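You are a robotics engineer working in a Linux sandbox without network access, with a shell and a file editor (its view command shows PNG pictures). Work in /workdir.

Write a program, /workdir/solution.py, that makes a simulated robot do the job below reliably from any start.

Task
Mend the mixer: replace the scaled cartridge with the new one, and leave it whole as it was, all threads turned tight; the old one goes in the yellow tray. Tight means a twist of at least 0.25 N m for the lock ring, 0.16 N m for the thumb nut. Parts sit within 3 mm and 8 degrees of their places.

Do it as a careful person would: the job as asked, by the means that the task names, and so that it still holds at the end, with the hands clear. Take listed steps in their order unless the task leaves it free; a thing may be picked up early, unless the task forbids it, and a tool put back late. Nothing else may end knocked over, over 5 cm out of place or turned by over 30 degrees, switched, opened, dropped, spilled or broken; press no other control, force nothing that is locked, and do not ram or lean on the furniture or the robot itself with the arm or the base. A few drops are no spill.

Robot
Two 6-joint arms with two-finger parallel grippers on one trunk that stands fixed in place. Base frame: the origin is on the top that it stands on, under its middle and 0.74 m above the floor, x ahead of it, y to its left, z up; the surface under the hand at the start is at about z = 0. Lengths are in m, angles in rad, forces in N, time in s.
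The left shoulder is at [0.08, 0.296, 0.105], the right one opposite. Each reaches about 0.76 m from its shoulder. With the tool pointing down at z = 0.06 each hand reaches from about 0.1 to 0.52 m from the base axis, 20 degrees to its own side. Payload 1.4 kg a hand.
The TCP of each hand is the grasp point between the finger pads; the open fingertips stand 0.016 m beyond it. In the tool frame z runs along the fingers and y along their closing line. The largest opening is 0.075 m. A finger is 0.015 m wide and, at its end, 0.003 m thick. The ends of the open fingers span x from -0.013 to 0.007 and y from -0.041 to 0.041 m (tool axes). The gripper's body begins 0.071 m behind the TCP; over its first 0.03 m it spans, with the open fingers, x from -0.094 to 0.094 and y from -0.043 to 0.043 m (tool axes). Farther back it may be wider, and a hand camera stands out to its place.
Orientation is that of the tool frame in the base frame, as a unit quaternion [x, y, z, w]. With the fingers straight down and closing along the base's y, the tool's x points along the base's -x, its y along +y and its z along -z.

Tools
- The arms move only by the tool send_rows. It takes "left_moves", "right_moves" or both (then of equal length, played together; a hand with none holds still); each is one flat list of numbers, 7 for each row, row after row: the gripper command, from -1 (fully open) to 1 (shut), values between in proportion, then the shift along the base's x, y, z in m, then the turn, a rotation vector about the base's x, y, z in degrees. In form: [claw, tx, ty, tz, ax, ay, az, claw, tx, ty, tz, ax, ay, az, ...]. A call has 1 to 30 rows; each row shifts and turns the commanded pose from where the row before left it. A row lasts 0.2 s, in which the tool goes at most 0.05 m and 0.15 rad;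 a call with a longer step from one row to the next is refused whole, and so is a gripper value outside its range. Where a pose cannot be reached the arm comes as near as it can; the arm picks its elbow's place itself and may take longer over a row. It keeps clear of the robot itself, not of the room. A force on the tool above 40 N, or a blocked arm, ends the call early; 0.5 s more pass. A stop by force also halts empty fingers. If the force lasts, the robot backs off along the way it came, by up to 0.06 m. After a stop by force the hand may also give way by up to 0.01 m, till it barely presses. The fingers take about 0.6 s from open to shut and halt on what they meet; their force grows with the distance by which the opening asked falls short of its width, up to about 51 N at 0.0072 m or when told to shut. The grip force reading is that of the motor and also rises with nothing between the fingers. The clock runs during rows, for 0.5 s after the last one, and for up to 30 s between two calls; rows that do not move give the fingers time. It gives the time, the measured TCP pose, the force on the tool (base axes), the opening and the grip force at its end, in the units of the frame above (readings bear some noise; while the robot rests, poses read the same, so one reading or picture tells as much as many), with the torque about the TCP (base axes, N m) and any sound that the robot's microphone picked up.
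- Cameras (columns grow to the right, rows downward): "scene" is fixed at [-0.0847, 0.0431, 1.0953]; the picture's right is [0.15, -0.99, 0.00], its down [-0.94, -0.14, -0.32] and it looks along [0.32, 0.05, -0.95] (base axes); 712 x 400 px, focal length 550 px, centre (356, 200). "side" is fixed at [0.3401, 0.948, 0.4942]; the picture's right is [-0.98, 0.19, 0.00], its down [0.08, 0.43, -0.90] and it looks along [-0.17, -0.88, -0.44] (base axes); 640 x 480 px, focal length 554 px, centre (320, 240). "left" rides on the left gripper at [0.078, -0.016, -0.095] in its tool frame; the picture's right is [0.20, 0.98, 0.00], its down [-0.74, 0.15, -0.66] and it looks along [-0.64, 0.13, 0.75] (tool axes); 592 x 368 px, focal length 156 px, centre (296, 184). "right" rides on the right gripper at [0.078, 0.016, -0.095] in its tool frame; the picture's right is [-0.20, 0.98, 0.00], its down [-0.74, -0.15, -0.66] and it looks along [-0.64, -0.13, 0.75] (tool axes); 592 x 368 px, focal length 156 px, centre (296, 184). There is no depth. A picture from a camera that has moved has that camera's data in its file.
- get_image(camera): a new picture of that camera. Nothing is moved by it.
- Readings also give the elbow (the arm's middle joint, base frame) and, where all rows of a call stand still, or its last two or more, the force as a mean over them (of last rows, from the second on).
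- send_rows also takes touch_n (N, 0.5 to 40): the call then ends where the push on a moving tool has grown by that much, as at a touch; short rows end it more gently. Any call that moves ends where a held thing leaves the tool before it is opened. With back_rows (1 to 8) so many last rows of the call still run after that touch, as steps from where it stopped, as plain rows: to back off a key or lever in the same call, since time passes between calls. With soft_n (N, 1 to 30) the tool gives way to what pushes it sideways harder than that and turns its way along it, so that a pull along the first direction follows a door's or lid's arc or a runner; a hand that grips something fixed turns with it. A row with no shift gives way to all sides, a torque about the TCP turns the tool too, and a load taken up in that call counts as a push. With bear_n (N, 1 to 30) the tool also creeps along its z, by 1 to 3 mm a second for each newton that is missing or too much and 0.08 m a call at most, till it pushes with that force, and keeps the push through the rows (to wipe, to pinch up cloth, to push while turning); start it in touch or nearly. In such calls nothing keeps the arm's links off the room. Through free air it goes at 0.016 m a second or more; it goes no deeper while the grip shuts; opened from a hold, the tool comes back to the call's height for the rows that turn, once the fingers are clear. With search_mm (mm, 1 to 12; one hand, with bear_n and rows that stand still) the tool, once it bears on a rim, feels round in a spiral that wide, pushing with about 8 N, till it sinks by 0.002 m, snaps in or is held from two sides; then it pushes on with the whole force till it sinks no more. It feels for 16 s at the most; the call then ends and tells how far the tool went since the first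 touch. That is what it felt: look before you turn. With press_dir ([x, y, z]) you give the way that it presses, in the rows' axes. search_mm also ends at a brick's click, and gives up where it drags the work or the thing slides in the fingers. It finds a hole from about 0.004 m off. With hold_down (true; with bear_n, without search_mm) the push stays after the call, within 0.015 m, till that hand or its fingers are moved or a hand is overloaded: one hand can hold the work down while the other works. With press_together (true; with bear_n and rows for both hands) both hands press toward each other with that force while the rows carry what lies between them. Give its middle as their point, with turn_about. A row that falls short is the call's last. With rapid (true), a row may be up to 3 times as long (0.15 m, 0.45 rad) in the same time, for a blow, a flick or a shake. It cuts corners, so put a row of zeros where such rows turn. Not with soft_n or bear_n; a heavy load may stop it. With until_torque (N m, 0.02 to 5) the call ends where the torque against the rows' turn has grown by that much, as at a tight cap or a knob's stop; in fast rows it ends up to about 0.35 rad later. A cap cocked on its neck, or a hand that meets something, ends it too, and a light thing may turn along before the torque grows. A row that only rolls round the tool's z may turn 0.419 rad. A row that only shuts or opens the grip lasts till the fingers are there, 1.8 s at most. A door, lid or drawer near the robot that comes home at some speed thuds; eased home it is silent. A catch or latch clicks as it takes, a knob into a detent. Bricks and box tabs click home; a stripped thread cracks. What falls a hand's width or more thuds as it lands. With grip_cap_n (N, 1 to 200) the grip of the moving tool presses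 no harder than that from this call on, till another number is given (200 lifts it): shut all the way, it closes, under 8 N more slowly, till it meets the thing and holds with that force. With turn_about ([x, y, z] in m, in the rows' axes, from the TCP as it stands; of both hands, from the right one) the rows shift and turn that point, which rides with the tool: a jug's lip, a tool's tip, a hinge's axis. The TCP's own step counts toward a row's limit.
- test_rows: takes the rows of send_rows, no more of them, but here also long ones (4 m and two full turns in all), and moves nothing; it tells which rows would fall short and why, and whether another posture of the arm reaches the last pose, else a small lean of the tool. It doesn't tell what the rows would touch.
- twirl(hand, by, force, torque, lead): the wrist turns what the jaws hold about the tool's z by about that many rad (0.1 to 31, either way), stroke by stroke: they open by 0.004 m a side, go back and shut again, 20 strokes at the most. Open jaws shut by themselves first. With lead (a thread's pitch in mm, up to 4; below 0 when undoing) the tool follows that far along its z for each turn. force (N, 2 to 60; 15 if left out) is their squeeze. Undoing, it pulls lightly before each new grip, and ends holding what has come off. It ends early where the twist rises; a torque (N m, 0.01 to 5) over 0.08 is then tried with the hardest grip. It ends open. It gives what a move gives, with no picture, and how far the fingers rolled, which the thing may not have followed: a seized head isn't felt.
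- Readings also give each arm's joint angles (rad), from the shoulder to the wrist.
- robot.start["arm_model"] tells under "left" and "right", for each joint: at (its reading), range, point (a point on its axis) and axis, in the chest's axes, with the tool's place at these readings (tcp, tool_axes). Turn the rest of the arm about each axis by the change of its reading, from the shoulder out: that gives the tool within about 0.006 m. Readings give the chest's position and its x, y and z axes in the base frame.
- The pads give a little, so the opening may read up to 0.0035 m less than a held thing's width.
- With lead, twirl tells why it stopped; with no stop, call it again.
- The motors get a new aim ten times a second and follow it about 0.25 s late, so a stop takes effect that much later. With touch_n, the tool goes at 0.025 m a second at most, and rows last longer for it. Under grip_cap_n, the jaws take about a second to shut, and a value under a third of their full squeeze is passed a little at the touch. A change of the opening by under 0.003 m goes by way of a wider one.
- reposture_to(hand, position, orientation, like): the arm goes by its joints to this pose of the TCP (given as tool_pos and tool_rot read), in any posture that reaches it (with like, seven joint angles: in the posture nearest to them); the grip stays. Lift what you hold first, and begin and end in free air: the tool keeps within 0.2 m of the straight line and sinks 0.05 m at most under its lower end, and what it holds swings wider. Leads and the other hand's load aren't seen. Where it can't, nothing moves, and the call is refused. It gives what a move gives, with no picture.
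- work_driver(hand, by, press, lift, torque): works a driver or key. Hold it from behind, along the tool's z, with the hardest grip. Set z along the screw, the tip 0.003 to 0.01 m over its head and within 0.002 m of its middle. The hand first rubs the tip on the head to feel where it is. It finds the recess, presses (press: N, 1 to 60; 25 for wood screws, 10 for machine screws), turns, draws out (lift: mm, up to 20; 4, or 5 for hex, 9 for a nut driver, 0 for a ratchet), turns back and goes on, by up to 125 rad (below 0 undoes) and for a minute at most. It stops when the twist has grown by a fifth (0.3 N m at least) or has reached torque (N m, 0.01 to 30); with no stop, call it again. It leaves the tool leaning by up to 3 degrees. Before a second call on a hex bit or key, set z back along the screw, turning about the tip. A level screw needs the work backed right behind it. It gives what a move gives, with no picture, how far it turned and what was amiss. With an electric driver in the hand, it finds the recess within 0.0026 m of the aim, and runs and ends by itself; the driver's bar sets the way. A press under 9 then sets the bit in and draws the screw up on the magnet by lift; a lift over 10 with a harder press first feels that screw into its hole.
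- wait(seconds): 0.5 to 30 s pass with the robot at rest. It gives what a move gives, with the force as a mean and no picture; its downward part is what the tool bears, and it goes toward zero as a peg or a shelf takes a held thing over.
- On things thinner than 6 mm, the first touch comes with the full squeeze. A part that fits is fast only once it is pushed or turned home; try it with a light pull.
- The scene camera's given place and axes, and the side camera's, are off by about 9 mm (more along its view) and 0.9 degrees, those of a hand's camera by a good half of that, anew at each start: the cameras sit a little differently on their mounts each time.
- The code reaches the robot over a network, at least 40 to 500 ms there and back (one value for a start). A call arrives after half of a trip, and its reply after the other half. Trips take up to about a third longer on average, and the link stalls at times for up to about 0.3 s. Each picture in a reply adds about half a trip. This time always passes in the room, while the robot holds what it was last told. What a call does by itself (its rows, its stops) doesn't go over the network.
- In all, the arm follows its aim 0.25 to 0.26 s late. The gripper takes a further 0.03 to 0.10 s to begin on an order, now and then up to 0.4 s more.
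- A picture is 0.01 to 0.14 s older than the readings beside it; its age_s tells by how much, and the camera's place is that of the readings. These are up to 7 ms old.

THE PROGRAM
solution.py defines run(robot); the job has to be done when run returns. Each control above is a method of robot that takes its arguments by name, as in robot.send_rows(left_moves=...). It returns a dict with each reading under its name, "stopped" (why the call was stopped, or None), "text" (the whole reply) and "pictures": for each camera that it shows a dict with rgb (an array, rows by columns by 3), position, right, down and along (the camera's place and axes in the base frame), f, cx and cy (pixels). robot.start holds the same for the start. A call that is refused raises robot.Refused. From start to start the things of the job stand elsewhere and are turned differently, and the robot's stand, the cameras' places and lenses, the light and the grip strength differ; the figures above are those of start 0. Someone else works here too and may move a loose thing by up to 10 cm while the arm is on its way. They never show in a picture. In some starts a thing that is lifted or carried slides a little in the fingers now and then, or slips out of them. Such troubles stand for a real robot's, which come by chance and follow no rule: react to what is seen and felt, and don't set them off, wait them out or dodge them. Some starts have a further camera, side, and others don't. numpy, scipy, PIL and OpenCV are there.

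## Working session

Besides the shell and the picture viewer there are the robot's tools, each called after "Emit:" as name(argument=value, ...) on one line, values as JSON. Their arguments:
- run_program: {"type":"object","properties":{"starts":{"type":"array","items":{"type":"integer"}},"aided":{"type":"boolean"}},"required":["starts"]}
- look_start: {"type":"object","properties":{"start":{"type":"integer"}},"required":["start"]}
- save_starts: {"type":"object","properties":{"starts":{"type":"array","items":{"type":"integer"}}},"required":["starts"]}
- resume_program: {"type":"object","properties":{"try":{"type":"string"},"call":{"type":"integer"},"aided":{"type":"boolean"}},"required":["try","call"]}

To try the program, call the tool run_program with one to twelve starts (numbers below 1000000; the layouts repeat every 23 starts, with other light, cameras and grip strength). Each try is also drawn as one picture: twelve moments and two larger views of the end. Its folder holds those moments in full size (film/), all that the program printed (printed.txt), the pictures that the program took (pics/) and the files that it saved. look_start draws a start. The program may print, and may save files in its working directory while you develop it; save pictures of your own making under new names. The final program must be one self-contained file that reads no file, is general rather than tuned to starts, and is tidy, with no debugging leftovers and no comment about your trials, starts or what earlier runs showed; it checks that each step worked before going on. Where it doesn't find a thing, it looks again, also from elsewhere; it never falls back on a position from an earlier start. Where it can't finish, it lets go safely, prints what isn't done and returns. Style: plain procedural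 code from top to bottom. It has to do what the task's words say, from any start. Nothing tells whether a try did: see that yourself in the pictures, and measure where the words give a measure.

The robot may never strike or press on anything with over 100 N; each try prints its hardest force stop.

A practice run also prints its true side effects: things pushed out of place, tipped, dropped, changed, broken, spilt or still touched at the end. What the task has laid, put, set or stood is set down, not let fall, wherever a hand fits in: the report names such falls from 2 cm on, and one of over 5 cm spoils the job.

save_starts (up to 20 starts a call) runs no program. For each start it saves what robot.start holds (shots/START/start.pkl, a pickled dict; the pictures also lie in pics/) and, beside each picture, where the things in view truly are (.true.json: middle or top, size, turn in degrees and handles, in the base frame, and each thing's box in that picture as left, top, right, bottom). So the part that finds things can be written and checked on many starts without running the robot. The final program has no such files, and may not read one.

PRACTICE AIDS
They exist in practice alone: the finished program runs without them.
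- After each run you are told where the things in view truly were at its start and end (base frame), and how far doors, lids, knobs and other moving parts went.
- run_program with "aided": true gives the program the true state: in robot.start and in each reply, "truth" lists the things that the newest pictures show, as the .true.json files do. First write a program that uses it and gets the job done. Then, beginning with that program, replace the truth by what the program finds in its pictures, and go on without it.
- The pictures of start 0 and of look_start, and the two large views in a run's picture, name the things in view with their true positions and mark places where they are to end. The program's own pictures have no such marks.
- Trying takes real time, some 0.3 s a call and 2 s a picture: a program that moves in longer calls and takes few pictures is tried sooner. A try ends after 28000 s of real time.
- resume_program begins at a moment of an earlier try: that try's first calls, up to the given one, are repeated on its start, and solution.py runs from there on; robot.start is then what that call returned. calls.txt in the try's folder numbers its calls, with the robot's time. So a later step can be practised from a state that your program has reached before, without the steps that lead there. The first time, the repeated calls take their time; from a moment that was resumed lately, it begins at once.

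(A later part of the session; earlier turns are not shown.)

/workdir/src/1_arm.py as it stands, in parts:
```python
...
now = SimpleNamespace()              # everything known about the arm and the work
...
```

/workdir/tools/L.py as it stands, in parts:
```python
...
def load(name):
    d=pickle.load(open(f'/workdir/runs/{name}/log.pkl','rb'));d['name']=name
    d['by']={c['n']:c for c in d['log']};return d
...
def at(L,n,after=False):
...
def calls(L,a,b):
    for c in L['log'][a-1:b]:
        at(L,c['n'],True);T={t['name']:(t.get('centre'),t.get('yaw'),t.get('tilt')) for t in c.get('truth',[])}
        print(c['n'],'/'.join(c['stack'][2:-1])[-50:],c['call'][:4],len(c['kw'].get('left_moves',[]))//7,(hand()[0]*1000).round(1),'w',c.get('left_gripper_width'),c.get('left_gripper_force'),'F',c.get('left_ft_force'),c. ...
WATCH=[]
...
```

```bash
cd /workdir && for s in 2093:304 2099:255; do echo "== $s"; awk -v n=${s#*:} '$1>=n-2' runs/046_start${s%:*}/trace.txt | cut -c1-260 | head -50; done
```

```text
== 2093:304
 303   FORCED DROP lock ring [-6.9,57.7,109.8]
 304   RAISE Mishap 304 the lock ring was dropped
 304  recover lock ring t=521
 307   let_go lock ring [0.234, 0.255, 0.03] yaw -126.0 tilt 0 age 0
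 311   locate 155 0.99 hand [-0.4,-0.6,134.6] play [-1, 0, 0, -1, -2, 1] 
 313   locate 159 0.96 hand [0.1,-0.4,104.6] play [0, 0, 0, -1, -2, 1] 
 314   close_on False w 0.0406 f 51 hand [0.7,0.3,104.5]
 317   let_go lock ring [0.234, 0.255, 0.03] yaw -126.0 tilt 0 age 0
 317   stand_up lock ring t=538
 321    search none lock ring [0.234, 0.255, 0.03] yaw -126.0 tilt 0 age 0
 321    search PLATE none
 324    search none lock ring [0.234, 0.255, 0.03] yaw -126.0 tilt 0 age 0
 324    recognise 1 [0.86, 0.73, 0.81] lock ring/0 n=0 share 0.00 score 0.86 x [230.0,253.0,22.8] size 0.000 true-est [4.2,1.4,-0.8] yaw -0 tilt 0 age 0
 324    search PLATE lock ring/0 n=0 share 0.00 score 0.86 x [230.0,253.0,22.8] size 0.000 true-est [4.2,1.4,-0.8] yaw -0 tilt 0 age 0
 331    recognise 3 [0.85, 0.69, 0.81] lock ring/0 n=0 share 0.00 score 0.85 x [229.7,252.3,22.8] size 0.000 true-est [1.2,5.0,-0.8] yaw -0 tilt 0 age 0
 331    track lock ring/0 n=26 share 0.53 score 0.00 x [230.0,252.6,21.8] size -0.004 true-est [1.1,4.5,0.2] yaw -0 tilt 0 age 0
 331    track lock ring/0 n=36 share 0.63 score 0.00 x [229.7,252.4,21.8] size -0.011 true-est [1.2,4.9,0.2] yaw -0 tilt 0 age 0
 331    track lock ring/0 n=72 share 0.88 score 0.00 x [229.9,252.5,21.7] size -0.011 true-est [1.1,4.7,0.3] yaw -0 tilt 0 age 0
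 331    inspect lock ring/0 n=72 share 0.88 score 0.00 x [229.9,252.5,21.7] size -0.011 true-est [1.1,4.7,0.3] yaw -0 tilt 0 age 0
 331    take lock ring t=555
 331     choose_grip [-80.0, 37.0, 0.07] roll -64
 332     !! ['take', 'swivel', 'follow', 'send'] None ['the left forearm leant on something, up to 10 N']
 333     track none
 335     press_down True z 39.7 F [-0.6, 4.5, 9.1] 
 336     feel_table z 34.3 lowest 36.2 lock ring/0 n=72 share 0.88 score 0.00 x [227.4,252.8,34.3] size -0.058 true-est [-13.2,-20.3,-12.3] yaw -0 tilt 0 age 0
 339     track none
 340     close_on False w 0.0099 f 51 hand [224.5,251.8,40.5]
 343     !! ['rise', 'go', 'follow', 'send'] stopped in row 28 (left hand): the force on the tool passed its limit at 66 N (the readings are from after the stop); the commanded pose is now the measured one ['stopped in row 28 (left hand): the force on the tool
 343     RAISE Stuck the hand is caught
 343  withdraw  t=577
 346   let_go lock ring [0.203, 0.254, 0.03] yaw -120.0 tilt 0 age 0
 349  end t=598 real 734 cpu 23 est [10.7,8.4,-1.1,0.1,58.4,1.1,-21.4,-1.3,235.2,197.8,-5.4]
== 2099:255
 254   FORCED DROP lock ring [4.2,-54.1,117.8]
 255   !! ['take_off', 'grip', 'follow', 'send'] None ['heard: thud']
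 255   RAISE Mishap 255 the lock ring was dropped
 255  recover lock ring t=501
 258   let_go lock ring [0.312, 0.083, 0.03] yaw -114.0 tilt 0 age 0
 262   locate 133 0.85 hand [1.1,-0.9,134.3] play [1, 0, 0, 0, 0, -1] 
 264   locate 138 0.86 hand [-0.2,-0.7,104.5] play [2, -1, -1, 0, -1, 1] 
 266   locate 138 0.86 hand [0.9,0.4,104.3] play [1, 0, 0, 0, -1, 0] 
 268   close_on False w 0.0409 f 52 hand [-1.0,-1.4,103.9]
 271   let_go lock ring [0.312, 0.083, 0.03] yaw -114.0 tilt 0 age 0
 271   stand_up lock ring t=520
 275    search none lock ring [0.312, 0.083, 0.03] yaw -114.0 tilt 0 age 0
 275    recognise 1 [0.76, 0.72, 0.7] lock ring/0 n=0 share 0.00 score 0.76 x [330.0,81.0,22.8] size 0.000 true-est [-15.1,-9.9,-0.8] yaw -0 tilt 0 age 0
 275    recognise 1 [0.75, 0.69, 0.69] lock ring/0 n=0 share 0.00 score 0.75 x [330.0,81.0,22.8] size 0.000 true-est [-15.1,-9.9,-0.8] yaw -0 tilt 0 age 0
 275    recognise 1 [0.76, 0.74, 0.7] lock ring/0 n=0 share 0.00 score 0.76 x [330.0,81.0,22.8] size 0.000 true-est [-15.1,-9.9,-0.8] yaw -0 tilt 0 age 0
 275    search PLATE lock ring/0 n=0 share 0.00 score 0.76 x [330.0,81.0,22.8] size 0.000 true-est [-15.1,-9.9,-0.8] yaw -0 tilt 0 age 0
 282    recognise 3 [0.91, 0.78, 0.87] lock ring/0 n=0 share 0.00 score 0.91 x [329.3,79.7,22.8] size 0.000 true-est [-9.9,14.6,-0.8] yaw -0 tilt 0 age 0
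 282    track lock ring/0 n=38 share 0.70 score 0.00 x [331.2,79.8,19.1] size -0.014 true-est [-11.3,15.9,2.9] yaw -0 tilt 0 age 0
 282    track lock ring/0 n=42 share 0.70 score 0.00 x [331.5,79.8,19.0] size -0.013 true-est [-11.5,16.1,3.0] yaw -0 tilt 0 age 0
 282    track lock ring/0 n=75 share 0.83 score 0.00 x [332.6,80.0,18.2] size -0.009 true-est [-12.5,16.7,3.8] yaw -0 tilt 0 age 0
 282    inspect lock ring/0 n=75 share 0.83 score 0.00 x [332.6,80.0,18.2] size -0.009 true-est [-12.5,16.7,3.8] yaw -0 tilt 0 age 0
 282    take lock ring t=535
 282     choose_grip [30.0, 13.0, 0.06] roll 69
 285     track lock ring/0 n=58 share 0.69 score 0.00 x [329.0,80.5,17.7] size -0.003 true-est [-13.4,10.7,4.3] yaw -0 tilt 0 age 0
 286     !! ['take', 'go', 'follow', 'send'] stopped in row 9 (left hand): the force on the tool passed its limit at 41 N (the readings are from after the stop); the commanded pose is now the measured one ['stopped in row 9 (left hand): the force on the tool p
 295     press_down True z 30.6 F [0.2, -2.7, 8.9] 
 296     feel_table z 26.6 lowest 29.2 lock ring/0 n=58 share 0.69 score 0.00 x [323.8,77.0,26.6] size -0.054 true-est [-7.2,11.1,-4.6] yaw -0 tilt 0 age 0
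 300     track lock ring/0 n=71 share 0.80 score 0.00 x [324.6,75.4,26.7] size -0.052 true-est [-7.1,12.9,-4.7] yaw -0 tilt 0 age 0
 301     close_on True w 0.0471 f 52 hand [325.5,76.4,32.2]
 301     hold [2.5,-0.0,5.0] HELD true-est [-8.5,12.1,-4.7] yaw -0 tilt 1 age 0
 302    park lock ring t=565
 305  end t=572 real 748 cpu 22 est [10.4,-5.1,-69.7,-4.4,41.2,-4.8,-10.9,-0.4,306.8,146.9,9.8]
```

```bash
cd /workdir && cat > /tmp/a.py <<'EOF'
exec(open('tools/L.py').read())
L=load('046_start2093');WATCH=['leaflet','lock ring']
calls(L,331,346)
for n in (332,343):
    c=L['by'][n];r=np.reshape(c['kw']['left_moves'],(-1,7));print(n,c['text'][:400]);print(r.round(3))
    at(L,n);print('q before',now.q);at(L,n,True);print('q after',now.q)
print(now.limits)
print([t for t in L['start']['truth'] if t['name']=='leaflet'])
EOF
python3 /tmp/a.py; echo; grep -n "!!\|choose_grip\|RAISE\|FORCED\|inspect\|close_on" runs/046_start2100/trace.txt | awk -F: '{$1="";print}' | awk '$1>=127' | cut -c1-230 | grep -v "close_on True"
```

```text
331 sist/persist/recover/stand_up/inspect/look_at/look get_ 0 [266.2 197.6 189.6] w None None F None None  [] ([0.476, 0.382, 0.133], -74.0, 0) ([0.234, 0.255, 0.03], -126.0, 0)
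332 ersist/persist/recover/stand_up/take/swivel/follow send 22 [235.1 252.6  52.7] w 0.0698 0.0 F [4.5, -0.8, 1.6] [0.11, 0.0, 0.06]  [] ([0.512, 0.402, 0.133], -67.0, 0) ([0.205, 0.262, 0.03], -136.0, 0)
333 persist/persist/recover/stand_up/take/look_at/look get_ 0 [235.1 252.6  52.7] w None None F None None  [] ([0.512, 0.402, 0.133], -67.0, 0) ([0.205, 0.262, 0.03], -136.0, 0)
334 un/persist/persist/recover/stand_up/take/go/follow send 4 [233.1 253.5  40.3] w 0.0697 0.1 F [0.2, 1.1, 12.5] [-0.07, 0.51, -0.1]  [] ([0.512, 0.402, 0.133], -67.0, 0) ([0.205, 0.262, 0.03], -136.0, 0)
335 over/stand_up/take/feel_table/press_down/go/follow send 3 [233.4 253.6  39.7] w 0.0697 0.1 F [-0.6, 4.5, 9.1] [-0.2, 0.38, -0.13]  [] ([0.512, 0.402, 0.133], -67.0, 0) ([0.205, 0.262, 0.03], -136.0, 0)
336 sist/recover/stand_up/take/feel_table/relax/settle repo 0 [233.7 253.9  40.3] w 0.0697 0.0 F [-0.3, 1.3, 2.1] [-0.08, 0.17, -0.15]  [] ([0.512, 0.402, 0.133], -67.0, 0) ([0.205, 0.262, 0.03], -136.0, 0)
337 persist/persist/recover/stand_up/take/nudge/settle repo 0 [230.4 253.2  41.3] w 0.0697 0.1 F [3.2, 1.4, 2.5] [0.0, -0.04, 0.06]  [] ([0.512, 0.402, 0.133], -67.0, 0) ([0.205, 0.262, 0.03], -136.0, 0)
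338 persist/persist/recover/stand_up/take/nudge/settle repo 0 [229.2 252.9  41.2] w 0.0697 0.1 F [-0.1, -0.2, 3.1] [-0.03, 0.11, 0.02]  [] ([0.512, 0.402, 0.133], -67.0, 0) ([0.204, 0.262, 0.03], -136.0, 0)
339 persist/persist/recover/stand_up/take/look_at/look get_ 0 [229.2 252.9  41.2] w None None F None None  [] ([0.512, 0.402, 0.133], -67.0, 0) ([0.204, 0.262, 0.03], -136.0, 0)
340 persist/recover/stand_up/take/close_on/grip/follow send 2 [224.5 251.8  40.5] w 0.0099 50.7 F [-0.4, 0.8, 4.8] [0.08, 0.05, 0.04]  [] ([0.512, 0.402, 0.133], -67.0, 0) ([0.21, 0.255, 0.03], -121.0, 1)
341 /persist/recover/stand_up/take/let_go/relax/settle repo 0 [224.7 252.   40.7] w 0.0099 51.4 F [-0.2, 0.4, 0.4] [0.06, 0.02, -0.02]  [] ([0.512, 0.402, 0.133], -67.0, 0) ([0.21, 0.255, 0.03], -122.0, 1)
342 t/persist/recover/stand_up/take/let_go/grip/follow send 2 [225.1 252.2  40.8] w 0.0701 0.1 F [0.4, 0.3, -0.5] [0.0, -0.02, -0.04]  [] ([0.512, 0.402, 0.133], -67.0, 0) ([0.204, 0.254, 0.03], -120.0, 0)
343 ersist/recover/stand_up/take/let_go/rise/go/follow send 30 [237.2 250.8  51.6] w 0.0667 0.1 F [10.6, 1.2, -0.2] [0.08, -0.62, 0.3] stopped in row 28 (left hand): the force on the tool passed its limit at 66 N (the readings are from after the stop); the commanded pose is now the measured one [] ([0.512, 0.402, 0.133], -67.0, 0) ([0.203, 0.254, 0.03], -120.0, 0)
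344 run/withdraw/let_go/relax/settle repo 0 [237.7 250.8  51.9] w 0.0669 0.1 F [0.8, 1.6, 3.0] [-0.31, 0.0, 0.02]  [] ([0.512, 0.402, 0.133], -67.0, 0) ([0.203, 0.254, 0.03], -120.0, 0)
345 run/withdraw/let_go/grip/follow send 2 [237.8 250.9  52. ] w 0.0676 0.1 F [0.3, 3.0, 3.4] [-0.42, 0.03, 0.07]  [] ([0.512, 0.402, 0.133], -67.0, 0) ([0.203, 0.254, 0.03], -120.0, 0)
346 run/withdraw/let_go/rise/go/follow send 17 [249.3 260.9 190.1] w 0.0745 0.1 F [2.4, 0.3, 2.6] [0.11, 0.06, 0.04]  [] ([0.512, 0.402, 0.133], -67.0, 0) ([0.203, 0.254, 0.03], -120.0, 0)
332 t: 562.2
left_tool_pos: [0.2398, 0.2615, 0.0654]
left_tool_rot: [0.631, 0.711, -0.187, 0.249]
left_ft_force: [4.5, -0.8, 1.6]
left_ft_torque: [0.11, 0.0, 0.06]
left_gripper_width: 0.0698
left_gripper_force: 0.0
left_joint angles: [-0.136, -0.412, 0.0, 2.414, 1.094, 0.941, -1.574]
left_elbow: [-0.0256, 0.2898, 0.3447]
right_tool_pos: [0.1999, -0.4397, 0.2199]
right_tool_rot: [0.376, 0.91, -0.067, 0
[[-0.867 -0.004  0.006 -0.007  1.46   4.087 -0.472]
 [-0.867 -0.004  0.006 -0.007  1.46   4.087 -0.472]
 [-0.867  0.01   0.001 -0.014  0.159  3.477 -1.489]
 [-0.867  0.009  0.002 -0.014 -0.151  3.484 -1.395]
 [-0.867  0.008  0.002 -0.015 -0.453  3.475 -1.286]
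 [-0.867  0.008  0.003 -0.016 -0.747  3.451 -1.165]
 [-0.867  0.007  0.003 -0.016 -1.031  3.41  -1.03 ]
 [-0.867  0.006  0.004 -0.017 -1.302  3.355 -0.883]
 [-0.867  0.004  0.004 -0.017 -1.56   3.286 -0.725]
 [-0.867  0.003  0.005 -0.018 -1.803  3.203 -0.556]
 [-0.867  0.002  0.005 -0.018 -2.03   3.108 -0.377]
 [-0.867  0.001  0.005 -0.018 -2.239  3.001 -0.189]
 [-0.867 -0.001  0.005 -0.019 -2.429  2.884  0.006]
 [-0.867 -0.002  0.005 -0.019 -2.599  2.758  0.208]
 [-0.867 -0.012  0.001  0.01  -2.857 -7.928 -1.18 ]
 [-0.867 -0.012  0.001  0.01  -2.857 -7.928 -1.18 ]
 [-0.867 -0.012  0.001  0.01  -2.857 -7.928 -1.18 ]
 [-0.867 -0.012  0.001  0.01  -2.857 -7.928 -1.18 ]
 [-0.867 -0.012  0.001  0.01  -2.857 -7.928 -1.18 ]
 [-0.867 -0.012  0.001  0.01  -2.857 -7.928 -1.18 ]
 [-0.867 -0.012  0.001  0.01  -2.857 -7.928 -1.18 ]
 [-0.867  0.     0.     0.     0.     0.     0.   ]]
q before [ 0.4484 -0.1425  1.6199  1.4509  1.4868 -0.3871]
q after [-0.1367 -0.4127  2.4129  1.0946  0.9392 -1.5732]
343 t: 577.4
left_tool_pos: [0.2506, 0.2583, 0.0589]
left_tool_rot: [0.363, 0.839, -0.351, -0.204]
left_ft_force: [10.6, 1.2, -0.2]
left_ft_torque: [0.08, -0.62, 0.3]
left_gripper_width: 0.0667
left_gripper_force: 0.1
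left_joint angles: [0.003, 0.489, 0.0, 1.801, 1.578, 1.11, -0.99]
left_elbow: [0.2043, 0.2978, 0.3372]
right_tool_pos: [0.1999, -0.4398, 0.2199]
right_tool_rot: [0.376, 0.91, -0.067, 0.1
[[-0.867  0.003  0.001  0.018  0.168 -1.061 -0.   ]
 [-0.867 -0.    -0.     0.012  0.001 -0.007  0.   ]
 [-0.867 -0.    -0.     0.012  0.001 -0.007 -0.   ]
 [-0.867 -0.001 -0.     0.011 -0.049  0.27   0.372]
 [-0.867 -0.    -0.     0.011  0.001 -0.007 -0.148]
 [-0.867  0.     0.     0.009 -0.148  0.949 -0.   ]
 [-0.867 -0.    -0.     0.011  0.001 -0.007  0.   ]
 [-0.867 -0.    -0.     0.011 -0.003  0.021  0.037]
 [-0.867 -0.    -0.     0.015 -1.13  -4.992 -0.429]
 [-0.867 -0.007 -0.001  0.003 -2.722 -7.052 -0.043]
 [-0.867  0.001  0.004 -0.    -3.19  -4.061  3.821]
 [-0.867  0.001  0.004 -0.    -3.19  -4.061  3.821]
 [-0.867  0.001  0.004 -0.    -3.19  -4.061  3.821]
 [-0.867  0.001  0.004 -0.    -3.19  -4.061  3.821]
 [-0.867  0.001 -0.001 -0.014  1.92   7.888 -0.464]
 [-0.867  0.001 -0.001 -0.014  1.92   7.888 -0.464]
 [-0.867  0.001 -0.001 -0.014  1.92   7.888 -0.464]
 [-0.867  0.001 -0.001 -0.014  1.92   7.888 -0.464]
 [-0.867  0.001 -0.001 -0.014  1.92   7.888 -0.464]
 [-0.867  0.001 -0.001 -0.014  1.92   7.888 -0.464]
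 [-0.867  0.001 -0.001 -0.014  1.92   7.888 -0.464]
 [-0.867  0.001 -0.001 -0.014  1.92   7.888 -0.464]
 [-0.867  0.001 -0.001 -0.014  1.92   7.888 -0.464]
 [-0.867  0.001 -0.001 -0.014  1.92   7.888 -0.464]
 [-0.867  0.001 -0.001 -0.014  1.92   7.888 -0.464]
 [-0.867  0.001 -0.001 -0.014  1.92   7.888 -0.464]
 [-0.867  0.001 -0.001 -0.014  1.92   7.888 -0.464]
 [-0.867  0.001 -0.001 -0.014  1.92   7.888 -0.464]
 [-0.867  0.007  0.     0.024 -2.195 -7.695 -1.363]
 [-0.867  0.007  0.     0.024 -2.195 -7.695 -1.363]]
q before [-0.1594 -0.4077  2.4621  1.088   0.924  -1.6141]
q after [ 0.0049  0.4885  1.8013  1.5774  1.1114 -0.989 ]
[[-2.5831 -1.5359  0.0349 -1.5359  0.0349 -2.0595]
 [ 3.0194  2.0595  3.0543  1.5359  3.1067  2.0595]]
[{'name': 'leaflet', 'centre': [0.476, 0.382, 0.133], 'size': [0.42, 0.193, 0.265], 'yaw': -74.0, 'tilt': 0, 'foot_top_z': [0.0, 0.265]}]

  127   FORCED DROP thumb nut [-31.1,-33.2,159.6]
  128   !! ['take_off', 'grip', 'follow', 'send'] None ['heard  thud']
  128   RAISE Mishap 128 the thumb nut was dropped
  140   close_on False w 0.0040 f 59 hand [0.2,-0.2,155.5]
  154    inspect thumb nut/0 n=23 share 0.61 score 0.00 x [260.8,167.4,16.1] size -0.015 true-est [-3.1,1.5,5.9] yaw 0 tilt 0 age 0
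  154     RAISE Mishap the thumb nut is out of reach
  167    inspect thumb nut/0 n=24 share 0.60 score 0.00 x [259.7,167.6,16.1] size -0.002 true-est [-2.4,0.6,5.9] yaw 0 tilt 0 age 0
  167     RAISE Mishap the thumb nut is out of reach
  180    inspect thumb nut/0 n=21 share 0.51 score 0.00 x [259.8,167.3,15.5] size 0.003 true-est [-2.3,0.9,6.5] yaw 0 tilt 0 age 0
  180     RAISE Mishap the thumb nut is out of reach
  193    inspect thumb nut/0 n=22 share 0.55 score 0.00 x [260.4,167.5,15.0] size -0.001 true-est [-2.9,1.1,7.0] yaw 0 tilt 0 age 0
  193     RAISE Mishap the thumb nut is out of reach
  227   !! ['lift_off', 'go', 'follow', 'send'] None ['heard  pop']
  354    inspect thumb nut/0 n=29 share 0.72 score 0.00 x [260.3,167.6,17.4] size -0.018 true-est [-2.3,1.6,4.6] yaw 0 tilt 0 age 0
  354     choose_grip [-110.0, -13.0, 0.037] roll -77
  365     close_on False w 0.0000 f 45 hand [259.9,157.6,76.2]
  379    inspect thumb nut/0 n=28 share 0.70 score 0.00 x [261.4,167.9,15.3] size 0.006 true-est [-3.3,2.1,6.7] yaw 0 tilt 0 age 0
  379     choose_grip [-110.0, -13.0, 0.037] roll -77
  382     !! ['take', 'swivel', 'follow', 'send'] stopped in row 11 (left hand)  the force on the tool passed its limit at 40 N (the readings are from after the stop); the commanded pose is now the measured one ['stopped in row 11
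  390     close_on False w 0.0002 f 46 hand [260.5,158.4,75.9]
  404    inspect thumb nut/0 n=29 share 0.74 score 0.00 x [260.9,167.9,16.7] size -0.009 true-est [-2.9,1.9,5.3] yaw 0 tilt 0 age 0
  404     choose_grip [-110.0, -13.0, 0.037] roll -77
```

```bash
cd /workdir && for s in 2092 2094 2095 2096 2097 2098 2101 2102 2103; do echo "== $s"; awk '/FORCED/{on=1} on&&/FORCED|!!|choose_grip|RAISE|inspect|close_on|search PLATE [a-mo-z]|search PLATE ne|recognise 3|tumble|feel_table/{print} /^ *[0-9]+  (remove|put_on|discard)/{on=0} /recover/{on=1}' runs/046_start$s/trace.txt | sed 's/n=0 share 0.00 //; s/score 0.00 //; s/size 0.000 //' | cut -c1-190 | head -42; done
```

```text
== 2092
 476   FORCED DROP limit collar [20.5,-51.0,90.8]
 477   RAISE Mishap 477 the limit collar was dropped
 490   close_on False w 0.0187 f 59 hand [0.2,0.4,115.5]
 506    search PLATE limit collar/0 score 0.69 x [268.0,49.0,22.8] true-est [-6.0,-0.9,-0.3] yaw 0 tilt 0 age 0
 513    recognise 3 [0.89, 0.71] limit collar/0 score 0.89 x [267.7,48.3,22.8] true-est [-4.2,3.8,-0.3] yaw 0 tilt 0 age 0
 513    inspect limit collar/0 n=50 share 0.91 x [269.4,48.2,20.8] size 0.005 true-est [-5.3,5.1,1.7] yaw 0 tilt 0 age 0
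 513     choose_grip [-30.0, -13.0, 0.0415] roll 20
 520     feel_table z 24.8 lowest 26.3 limit collar/0 n=64 share 0.97 x [265.0,49.4,24.8] size -0.001 true-est [-1.9,-2.7,-2.3] yaw 0 tilt 0 age 0
 523     close_on True w 0.0281 f 59 hand [265.4,49.5,27.4]
== 2094
 173   FORCED DROP cover dome [-28.3,55.6,99.9]
 174   RAISE Mishap 174 the cover dome was dropped
 181    choose_grip [180.0, 37.0, 0.075] roll 60
 186    inspect cover dome/116 score 0.77 x [242.5,136.0,0.0] true-est [-5.6,-11.7,0.2] yaw -12 tilt 120 age 0
 186     RAISE Mishap the cover dome is out of reach
 193    choose_grip [180.0, 29.0, 0.0655] roll 21
 200    recognise 3 [0.67, 0.78, 0.78, 0.74] cover dome/116 score 0.78 x [242.2,136.8,0.0] true-est [-11.1,6.4,0.2] yaw -12 tilt 120 age 0
 200    inspect cover dome/116 score 0.78 x [242.2,136.8,0.0] true-est [-11.1,6.4,0.2] yaw -12 tilt 120 age 0
 200     RAISE Mishap the cover dome is out of reach
 207    choose_grip [180.0, 13.0, 0.0655] roll 31
 214    recognise 3 [0.61, 0.77, 0.76, 0.69] cover dome/90 score 0.77 x [241.1,136.1,0.0] true-est [-8.6,9.4,-1.5] yaw -12 tilt 120 age 0
 214    inspect cover dome/90 score 0.77 x [241.1,136.1,0.0] true-est [-8.6,9.4,-1.5] yaw -12 tilt 120 age 0
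 214     RAISE Mishap the cover dome is out of reach
 221    choose_grip [180.0, 13.0, 0.0655] roll 31
 228    recognise 3 [0.61, 0.77, 0.77, 0.69] cover dome/90 score 0.77 x [241.5,136.4,0.0] true-est [-9.1,9.5,-1.5] yaw -12 tilt 120 age 0
 228    inspect cover dome/90 score 0.77 x [241.5,136.4,0.0] true-est [-9.1,9.5,-1.5] yaw -12 tilt 120 age 0
 228     RAISE Mishap the cover dome is out of reach
 248    choose_grip [60.0, 13.0, 0.05] roll 2
 255    recognise 3 [0.9, 0.78] limit collar/0 score 0.90 x [191.3,514.3,0.0] true-est [3.6,11.0,0.5] yaw 0 tilt 0 age 0
 255    inspect limit collar/0 n=52 share 1.00 x [191.3,514.0,0.3] size 0.003 true-est [3.8,10.8,0.2] yaw 0 tilt 0 age 0
 366   FORCED DROP old cartridge [-30.3,-55.4,87.4]
 367   RAISE Mishap 367 the old cartridge was dropped
 374    choose_grip [180.0, 0.0, 0.06] roll 54
 379    inspect old cartridge/90 score 0.95 x [287.2,-11.0,0.0] true-est [-2.7,-14.0,-2.7] yaw -178 tilt 90 age 0
 379     choose_grip [180.0, 0.0, 0.06] roll 54
 388     feel_table z 0.8 lowest 2.3 old cartridge/90 score 0.95 x [287.2,-11.0,0.8] true-est [-14.1,-2.1,-3.4] yaw -178 tilt 90 age 0
 392     close_on True w 0.0335 f 52 hand [263.5,-10.4,12.9]
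 393    tumble old cartridge t=731
 406     close_on True w 0.0335 f 52 hand [121.8,544.8,12.2]
 423    choose_grip [80.0, 21.0, 0.04] roll 5
 430    recognise 3 [0.93, 0.75] old cartridge/0 score 0.93 x [123.4,548.0,0.0] true-est [5.8,8.7,0.0] yaw 49 tilt 0 age 0
 430    inspect old cartridge/0 n=99 share 0.74 x [123.9,547.7,-1.8] size -0.007 true-est [6.3,8.8,1.8] yaw 49 tilt 0 age 0
 469    choose_grip [0.0, 0.0, 0.075] roll -52
 476    recognise 3 [0.65, 0.79, 0.82, 0.72] cover dome/116 score 0.82 x [231.8,83.1,0.0] true-est [-12.2,-10.0,0.2] yaw -161 tilt 121 age 0
 476    inspect cover dome/116 score 0.82 x [231.8,83.1,0.0] true-est [-12.2,-10.0,0.2] yaw -161 tilt 121 age 0
 476     choose_grip [180.0, -13.0, 0.0655] roll -108
 482     feel_table z 32.3 lowest 34.1 cover dome/116 score 0.82 x [231.8,83.1,32.3] true-est [-6.2,41.0,-32.1] yaw 152 tilt 120 age 0
 486     close_on False w 0.0000 f 39 hand [242.7,86.6,55.3]
 493    choose_grip [180.0, -13.0, 0.0655] roll -41
 500    recognise 3 [0.67, 0.79, 0.83, 0.72] cover dome/116 score 0.83 x [281.7,42.2,0.0] true-est [-13.2,-13.5,0.2] yaw 92 tilt 120 age 0
 500    inspect cover dome/116 score 0.83 x [281.7,42.2,0.0] true-est [-13.2,-13.5,0.2] yaw 92 tilt 120 age 0
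 500     choose_grip [180.0, -13.0, 0.075] roll -51
== 2095
 129   FORCED DROP thumb nut [3.0,-56.1,118.8]
 130   RAISE Mishap 130 the thumb nut was dropped
 142   close_on False w 0.0000 f 42 hand [-1.4,0.2,159.0]
 149    search PLATE thumb nut/90 score 0.76 x [344.6,205.9,22.8] true-est [2.0,-2.5,-5.0] yaw 99 tilt 0 age 0
 156    recognise 3 [0.89, 0.85, 0.84] thumb nut/0 score 0.89 x [348.5,199.1,22.8] true-est [-4.0,-1.9,-0.8] yaw 0 tilt 0 age 0
 156    inspect thumb nut/0 n=38 share 0.81 x [349.1,200.6,20.5] size -0.030 true-est [-5.4,-2.5,1.5] yaw 0 tilt 0 age 0
 156     choose_grip [80.0, 37.0, 0.037] roll 99
 163     feel_table z 21.3 lowest 22.8 thumb nut/0 n=38 share 0.81 x [349.0,200.5,21.3] size -0.033 true-est [-5.8,1.0,0.7] yaw 0 tilt 0 age 0
 166     close_on True w 0.0238 f 54 hand [349.7,200.1,28.1]
== 2096
 127   FORCED DROP thumb nut [12.8,42.4,129.3]
 128   !! ['take_off', 'grip', 'follow', 'send'] None ['heard: thud']
 128   RAISE Mishap 128 the thumb nut was dropped
 141   close_on False w 0.0038 f 53 hand [1.0,-0.5,155.7]
 148    search PLATE thumb nut/0 score 0.76 x [308.0,185.0,22.8] true-est [-3.2,-3.2,1.2] yaw 0 tilt 11 age 0
 155    recognise 3 [0.74, 0.73, 0.68] thumb nut/0 score 0.74 x [307.3,185.3,22.8] true-est [-1.1,-3.9,1.2] yaw 0 tilt 11 age 0
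 155    inspect thumb nut/0 n=22 share 0.81 x [305.6,183.1,21.2] size -0.025 true-est [-1.5,-1.1,2.8] yaw 0 tilt 11 age 0
 155     choose_grip [-110.0, 37.0, 0.037] roll -85
 162     feel_table z 21.1 lowest 22.6 thumb nut/0 n=22 share 0.81 x [305.7,183.0,21.1] size -0.025 true-est [0.4,-1.9,2.9] yaw 0 tilt 11 age 0
 165     close_on True w 0.0238 f 53 hand [-40.9,2.2,28.2]
== 2097
 611   FORCED DROP cover dome [27.7,53.7,110.3]
 612   RAISE Mishap 612 the cover dome was dropped
 619    search PLATE cover dome/90 score 0.87 x [363.9,284.8,22.8] true-est [5.0,-1.0,-10.3] yaw -145 tilt 0 age 0
 626    recognise 3 [0.7, 0.78, 0.76, 0.65] cover dome/90 score 0.78 x [367.8,285.1,22.8] true-est [1.7,-0.2,-10.3] yaw -145 tilt 0 age 0
 626    inspect cover dome/90 score 0.78 x [367.8,285.1,22.8] true-est [1.7,-0.2,-10.3] yaw -145 tilt 0 age 0
 626     choose_grip [180.0, 37.0, 0.0655] roll -77
 636     feel_table z 21.6 lowest 23.1 cover dome/90 score 0.78 x [367.8,285.1,21.6] true-est [0.1,-2.0,-9.1] yaw -143 tilt 0 age 0
 640     close_on False w 0.0460 f 14 hand [-41.3,27.5,53.9]
 641     !! ['let_go', 'relax', 'settle', 'reposture'] stopped (left hand): the held thing left the tool; the commanded pose is now the measured one ['stopped (left hand): the held thing lef
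 647    search PLATE cover dome/90 score 0.81 x [358.3,305.7,22.8] true-est [2.9,3.1,-10.3] yaw -154 tilt 0 age 0
 654    recognise 3 [0.77, 0.78, 0.74, 0.65] cover dome/0 score 0.77 x [360.0,322.3,22.8] true-est [-5.5,-4.5,-0.3] yaw -0 tilt 0 age 0
 654    inspect cover dome/0 n=65 share 0.92 x [359.6,321.8,21.8] size 0.003 true-est [-5.5,-3.8,0.7] yaw -0 tilt 0 age 0
 654     choose_grip [-60.0, 37.0, 0.075] roll -64
 660     feel_table z 21.9 lowest 23.6 cover dome/0 n=35 share 0.62 x [360.8,325.0,21.9] size 0.006 true-est [-2.3,-7.7,0.6] yaw -0 tilt 0 age 0
 663     close_on True w 0.0524 f 54 hand [359.2,324.6,27.6]
== 2098
 237   FORCED DROP lock ring [-30.9,55.7,100.5]
 238   RAISE Mishap 238 the lock ring was dropped
 248    search PLATE lock ring/0 score 0.85 x [232.0,210.0,22.8] true-est [28.3,-2.5,-0.8] yaw -0 tilt 0 age 0
 255    recognise 3 [0.81, 0.65, 0.8] lock ring/0 score 0.81 x [231.0,210.0,22.8] true-est [24.5,16.3,-0.8] yaw -0 tilt 0 age 0
 255    inspect lock ring/0 n=57 share 0.98 x [230.2,209.8,23.0] size -0.022 true-est [24.9,17.0,-1.0] yaw -0 tilt 0 age 0
 255     choose_grip [-80.0, 37.0, 0.07] roll -52
 261     feel_table z 21.8 lowest 22.9 lock ring/0 n=52 share 0.73 x [226.5,212.3,21.8] size -0.002 true-est [12.9,31.7,0.2] yaw -0 tilt 0 age 0
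 264     close_on True w 0.0472 f 59 hand [226.8,213.0,28.3]
== 2101
 128   FORCED DROP thumb nut [-9.8,55.6,109.5]
 129   RAISE Mishap 129 the thumb nut was dropped
 139   close_on False w 0.0042 f 55 hand [0.5,1.3,155.9]
 146    search PLATE thumb nut/0 score 0.89 x [324.0,256.0,22.8] true-est [8.1,0.2,-0.8] yaw 0 tilt 0 age 0
 153    recognise 3 [0.89, 0.85, 0.84] thumb nut/0 score 0.89 x [325.0,256.3,22.8] true-est [6.0,3.9,-0.8] yaw 0 tilt 0 age 0
 153    inspect thumb nut/0 n=39 share 0.78 x [325.7,255.8,19.1] size -0.021 true-est [5.1,3.8,2.9] yaw 0 tilt 0 age 0
 153     choose_grip [-70.0, 37.0, 0.037] roll -61
 160     feel_table z 21.7 lowest 23.6 thumb nut/0 n=8 share 1.00 x [325.5,257.0,21.7] size -0.031 true-est [4.1,5.4,0.3] yaw 0 tilt 0 age 0
 163     close_on True w 0.0239 f 55 hand [326.2,258.1,28.7]
== 2102
 127   FORCED DROP thumb nut [-36.2,47.8,108.7]
 128   RAISE Mishap 128 the thumb nut was dropped (blind)
 140   close_on False w 0.0041 f 58 hand [0.2,-0.4,156.0]
 144    RAISE Mishap blind
 155   close_on False w 0.0042 f 59 hand [0.6,-0.3,155.4]
 159    RAISE Mishap blind
 168   close_on False w 0.0042 f 58 hand [1.0,-0.6,155.1]
 172    RAISE Mishap blind
 181   close_on False w 0.0038 f 58 hand [0.9,-0.2,155.4]
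 185    RAISE Mishap blind
 345    search PLATE thumb nut/0 score 0.89 x [301.0,188.0,22.8] true-est [-1.6,10.7,-0.8] yaw 0 tilt 0 age 0
 352    recognise 3 [0.75, 0.75, 0.68] thumb nut/0 score 0.75 x [302.7,186.7,22.8] true-est [-6.4,9.6,-0.8] yaw 0 tilt 0 age 0
 352    inspect thumb nut/0 n=11 share 0.42 x [302.9,185.1,19.7] size -0.033 true-est [-7.8,10.5,2.3] yaw 0 tilt 0 age 0
 352     choose_grip [-50.0, 37.0, 0.037] roll -25
 358     feel_table z 22.3 lowest 24.3 thumb nut/0 n=10 share 0.77 x [303.6,188.7,22.3] size -0.040 true-est [-6.2,7.0,-0.3] yaw 0 tilt 0 age 0
 362     close_on True w 0.0238 f 58 hand [303.9,188.4,28.6]
== 2103
 151   FORCED DROP handle [-4.5,52.7,128.8]
 152   !! ['take_off', 'grip', 'follow', 'send'] None ['heard: thud']
 152   RAISE Mishap 152 the handle was dropped
 166   close_on False w 0.0001 f 37 hand [-28.4,0.4,133.4]
 173    search PLATE handle/180 score 0.83 x [291.5,247.6,22.8] true-est [-0.8,-1.2,-0.8] yaw 5 tilt 179 age 0
 180    recognise 3 [0.77, 0.83, 0.67, 0.66] handle/180 score 0.83 x [288.9,251.8,22.8] true-est [0.0,0.2,-0.8] yaw -5 tilt 179 age 0
 180    inspect handle/180 score 0.83 x [288.9,251.8,22.8] true-est [0.0,0.2,-0.8] yaw -5 tilt 179 age 0
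 180     RAISE Mishap the handle is out of reach
 186    search PLATE handle/180 score 0.82 x [287.1,251.9,22.8] true-est [2.0,0.4,-0.8] yaw -5 tilt 179 age 0
 193    recognise 3 [0.77, 0.82, 0.67, 0.66] handle/180 score 0.82 x [288.3,251.7,22.8] true-est [0.4,0.7,-0.8] yaw -5 tilt 179 age 0
 193    inspect handle/180 score 0.82 x [288.3,251.7,22.8] true-est [0.4,0.7,-0.8] yaw -5 tilt 179 age 0
 193     RAISE Mishap the handle is out of reach
 199    search PLATE handle/180 score 0.82 x [290.5,247.6,22.8] true-est [0.2,-1.0,-0.8] yaw 5 tilt 179 age 0
 206    recognise 3 [0.77, 0.82, 0.67, 0.66] handle/180 score 0.82 x [288.6,251.8,22.8] true-est [0.3,0.4,-0.8] yaw -5 tilt 179 age 0
 206    inspect handle/180 score 0.82 x [288.6,251.8,22.8] true-est [0.3,0.4,-0.8] yaw -5 tilt 179 age 0
 206     RAISE Mishap the handle is out of reach
 212    search PLATE handle/180 score 0.84 x [292.5,247.6,22.8] true-est [-1.7,-1.4,-0.8] yaw 5 tilt 179 age 0
 219    recognise 3 [0.77, 0.82, 0.67, 0.66] handle/180 score 0.82 x [288.9,251.8,22.8] true-est [0.0,0.2,-0.8] yaw -5 tilt 179 age 0
 219    inspect handle/180 score 0.82 x [288.9,251.8,22.8] true-est [0.0,0.2,-0.8] yaw -5 tilt 179 age 0
 219     RAISE Mishap the handle is out of reach
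 358    search PLATE handle/180 score 0.83 x [285.1,253.9,22.8] true-est [3.5,-2.7,-0.8] yaw -5 tilt 179 age 0
 365    recognise 3 [0.77, 0.82, 0.67, 0.66] handle/180 score 0.82 x [289.0,252.4,22.8] true-est [0.3,-0.3,-0.8] yaw -5 tilt 179 age 0
 365    inspect handle/180 score 0.82 x [289.0,252.4,22.8] true-est [0.3,-0.3,-0.8] yaw -5 tilt 179 age 0
 365     RAISE Mishap the handle is out of reach
 374    search PLATE handle/180 score 0.83 x [288.1,254.9,22.8] true-est [0.4,-3.1,-0.8] yaw -5 tilt 179 age 0
 381    recognise 3 [0.77, 0.82, 0.67, 0.66] handle/180 score 0.82 x [289.0,252.7,22.8] true-est [0.6,-0.5,-0.8] yaw -5 tilt 179 age 0
 381    inspect handle/180 score 0.82 x [289.0,252.7,22.8] true-est [0.6,-0.5,-0.8] yaw -5 tilt 179 age 0
 381     RAISE Mishap the handle is out of reach
 387    search PLATE handle/180 score 0.83 x [290.1,253.9,22.8] true-est [-0.6,-2.2,-0.8] yaw -5 tilt 179 age 0
 394    recognise 3 [0.78, 0.83, 0.67, 0.66] handle/180 score 0.83 x [288.3,252.7,22.8] true-est [1.1,-0.0,-0.8] yaw -5 tilt 179 age 0
 394    inspect handle/180 score 0.83 x [288.3,252.7,22.8] true-est [1.1,-0.0,-0.8] yaw -5 tilt 179 age 0
 394     RAISE Mishap the handle is out of reach
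 400    search PLATE handle/180 score 0.82 x [290.1,253.9,22.8] true-est [-0.6,-2.2,-0.8] yaw -5 tilt 179 age 0
 407    recognise 3 [0.77, 0.82, 0.67, 0.66] handle/180 score 0.82 x [289.0,252.7,22.8] true-est [0.6,-0.5,-0.8] yaw -5 tilt 179 age 0
 407    inspect handle/180 score 0.82 x [289.0,252.7,22.8] true-est [0.6,-0.5,-0.8] yaw -5 tilt 179 age 0
 407     RAISE Mishap the handle is out of reach
 413    search PLATE handle/180 score 0.82 x [290.1,252.9,22.8] true-est [-0.8,-1.2,-0.8] yaw -5 tilt 179 age 0
 420    recognise 3 [0.78, 0.83, 0.67, 0.66] handle/180 score 0.83 x [289.0,253.0,22.8] true-est [0.8,-0.7,-0.8] yaw -5 tilt 179 age 0
 420    inspect handle/180 score 0.83 x [289.0,253.0,22.8] true-est [0.8,-0.7,-0.8] yaw -5 tilt 179 age 0
 420     RAISE Mishap the handle is out of reach
```

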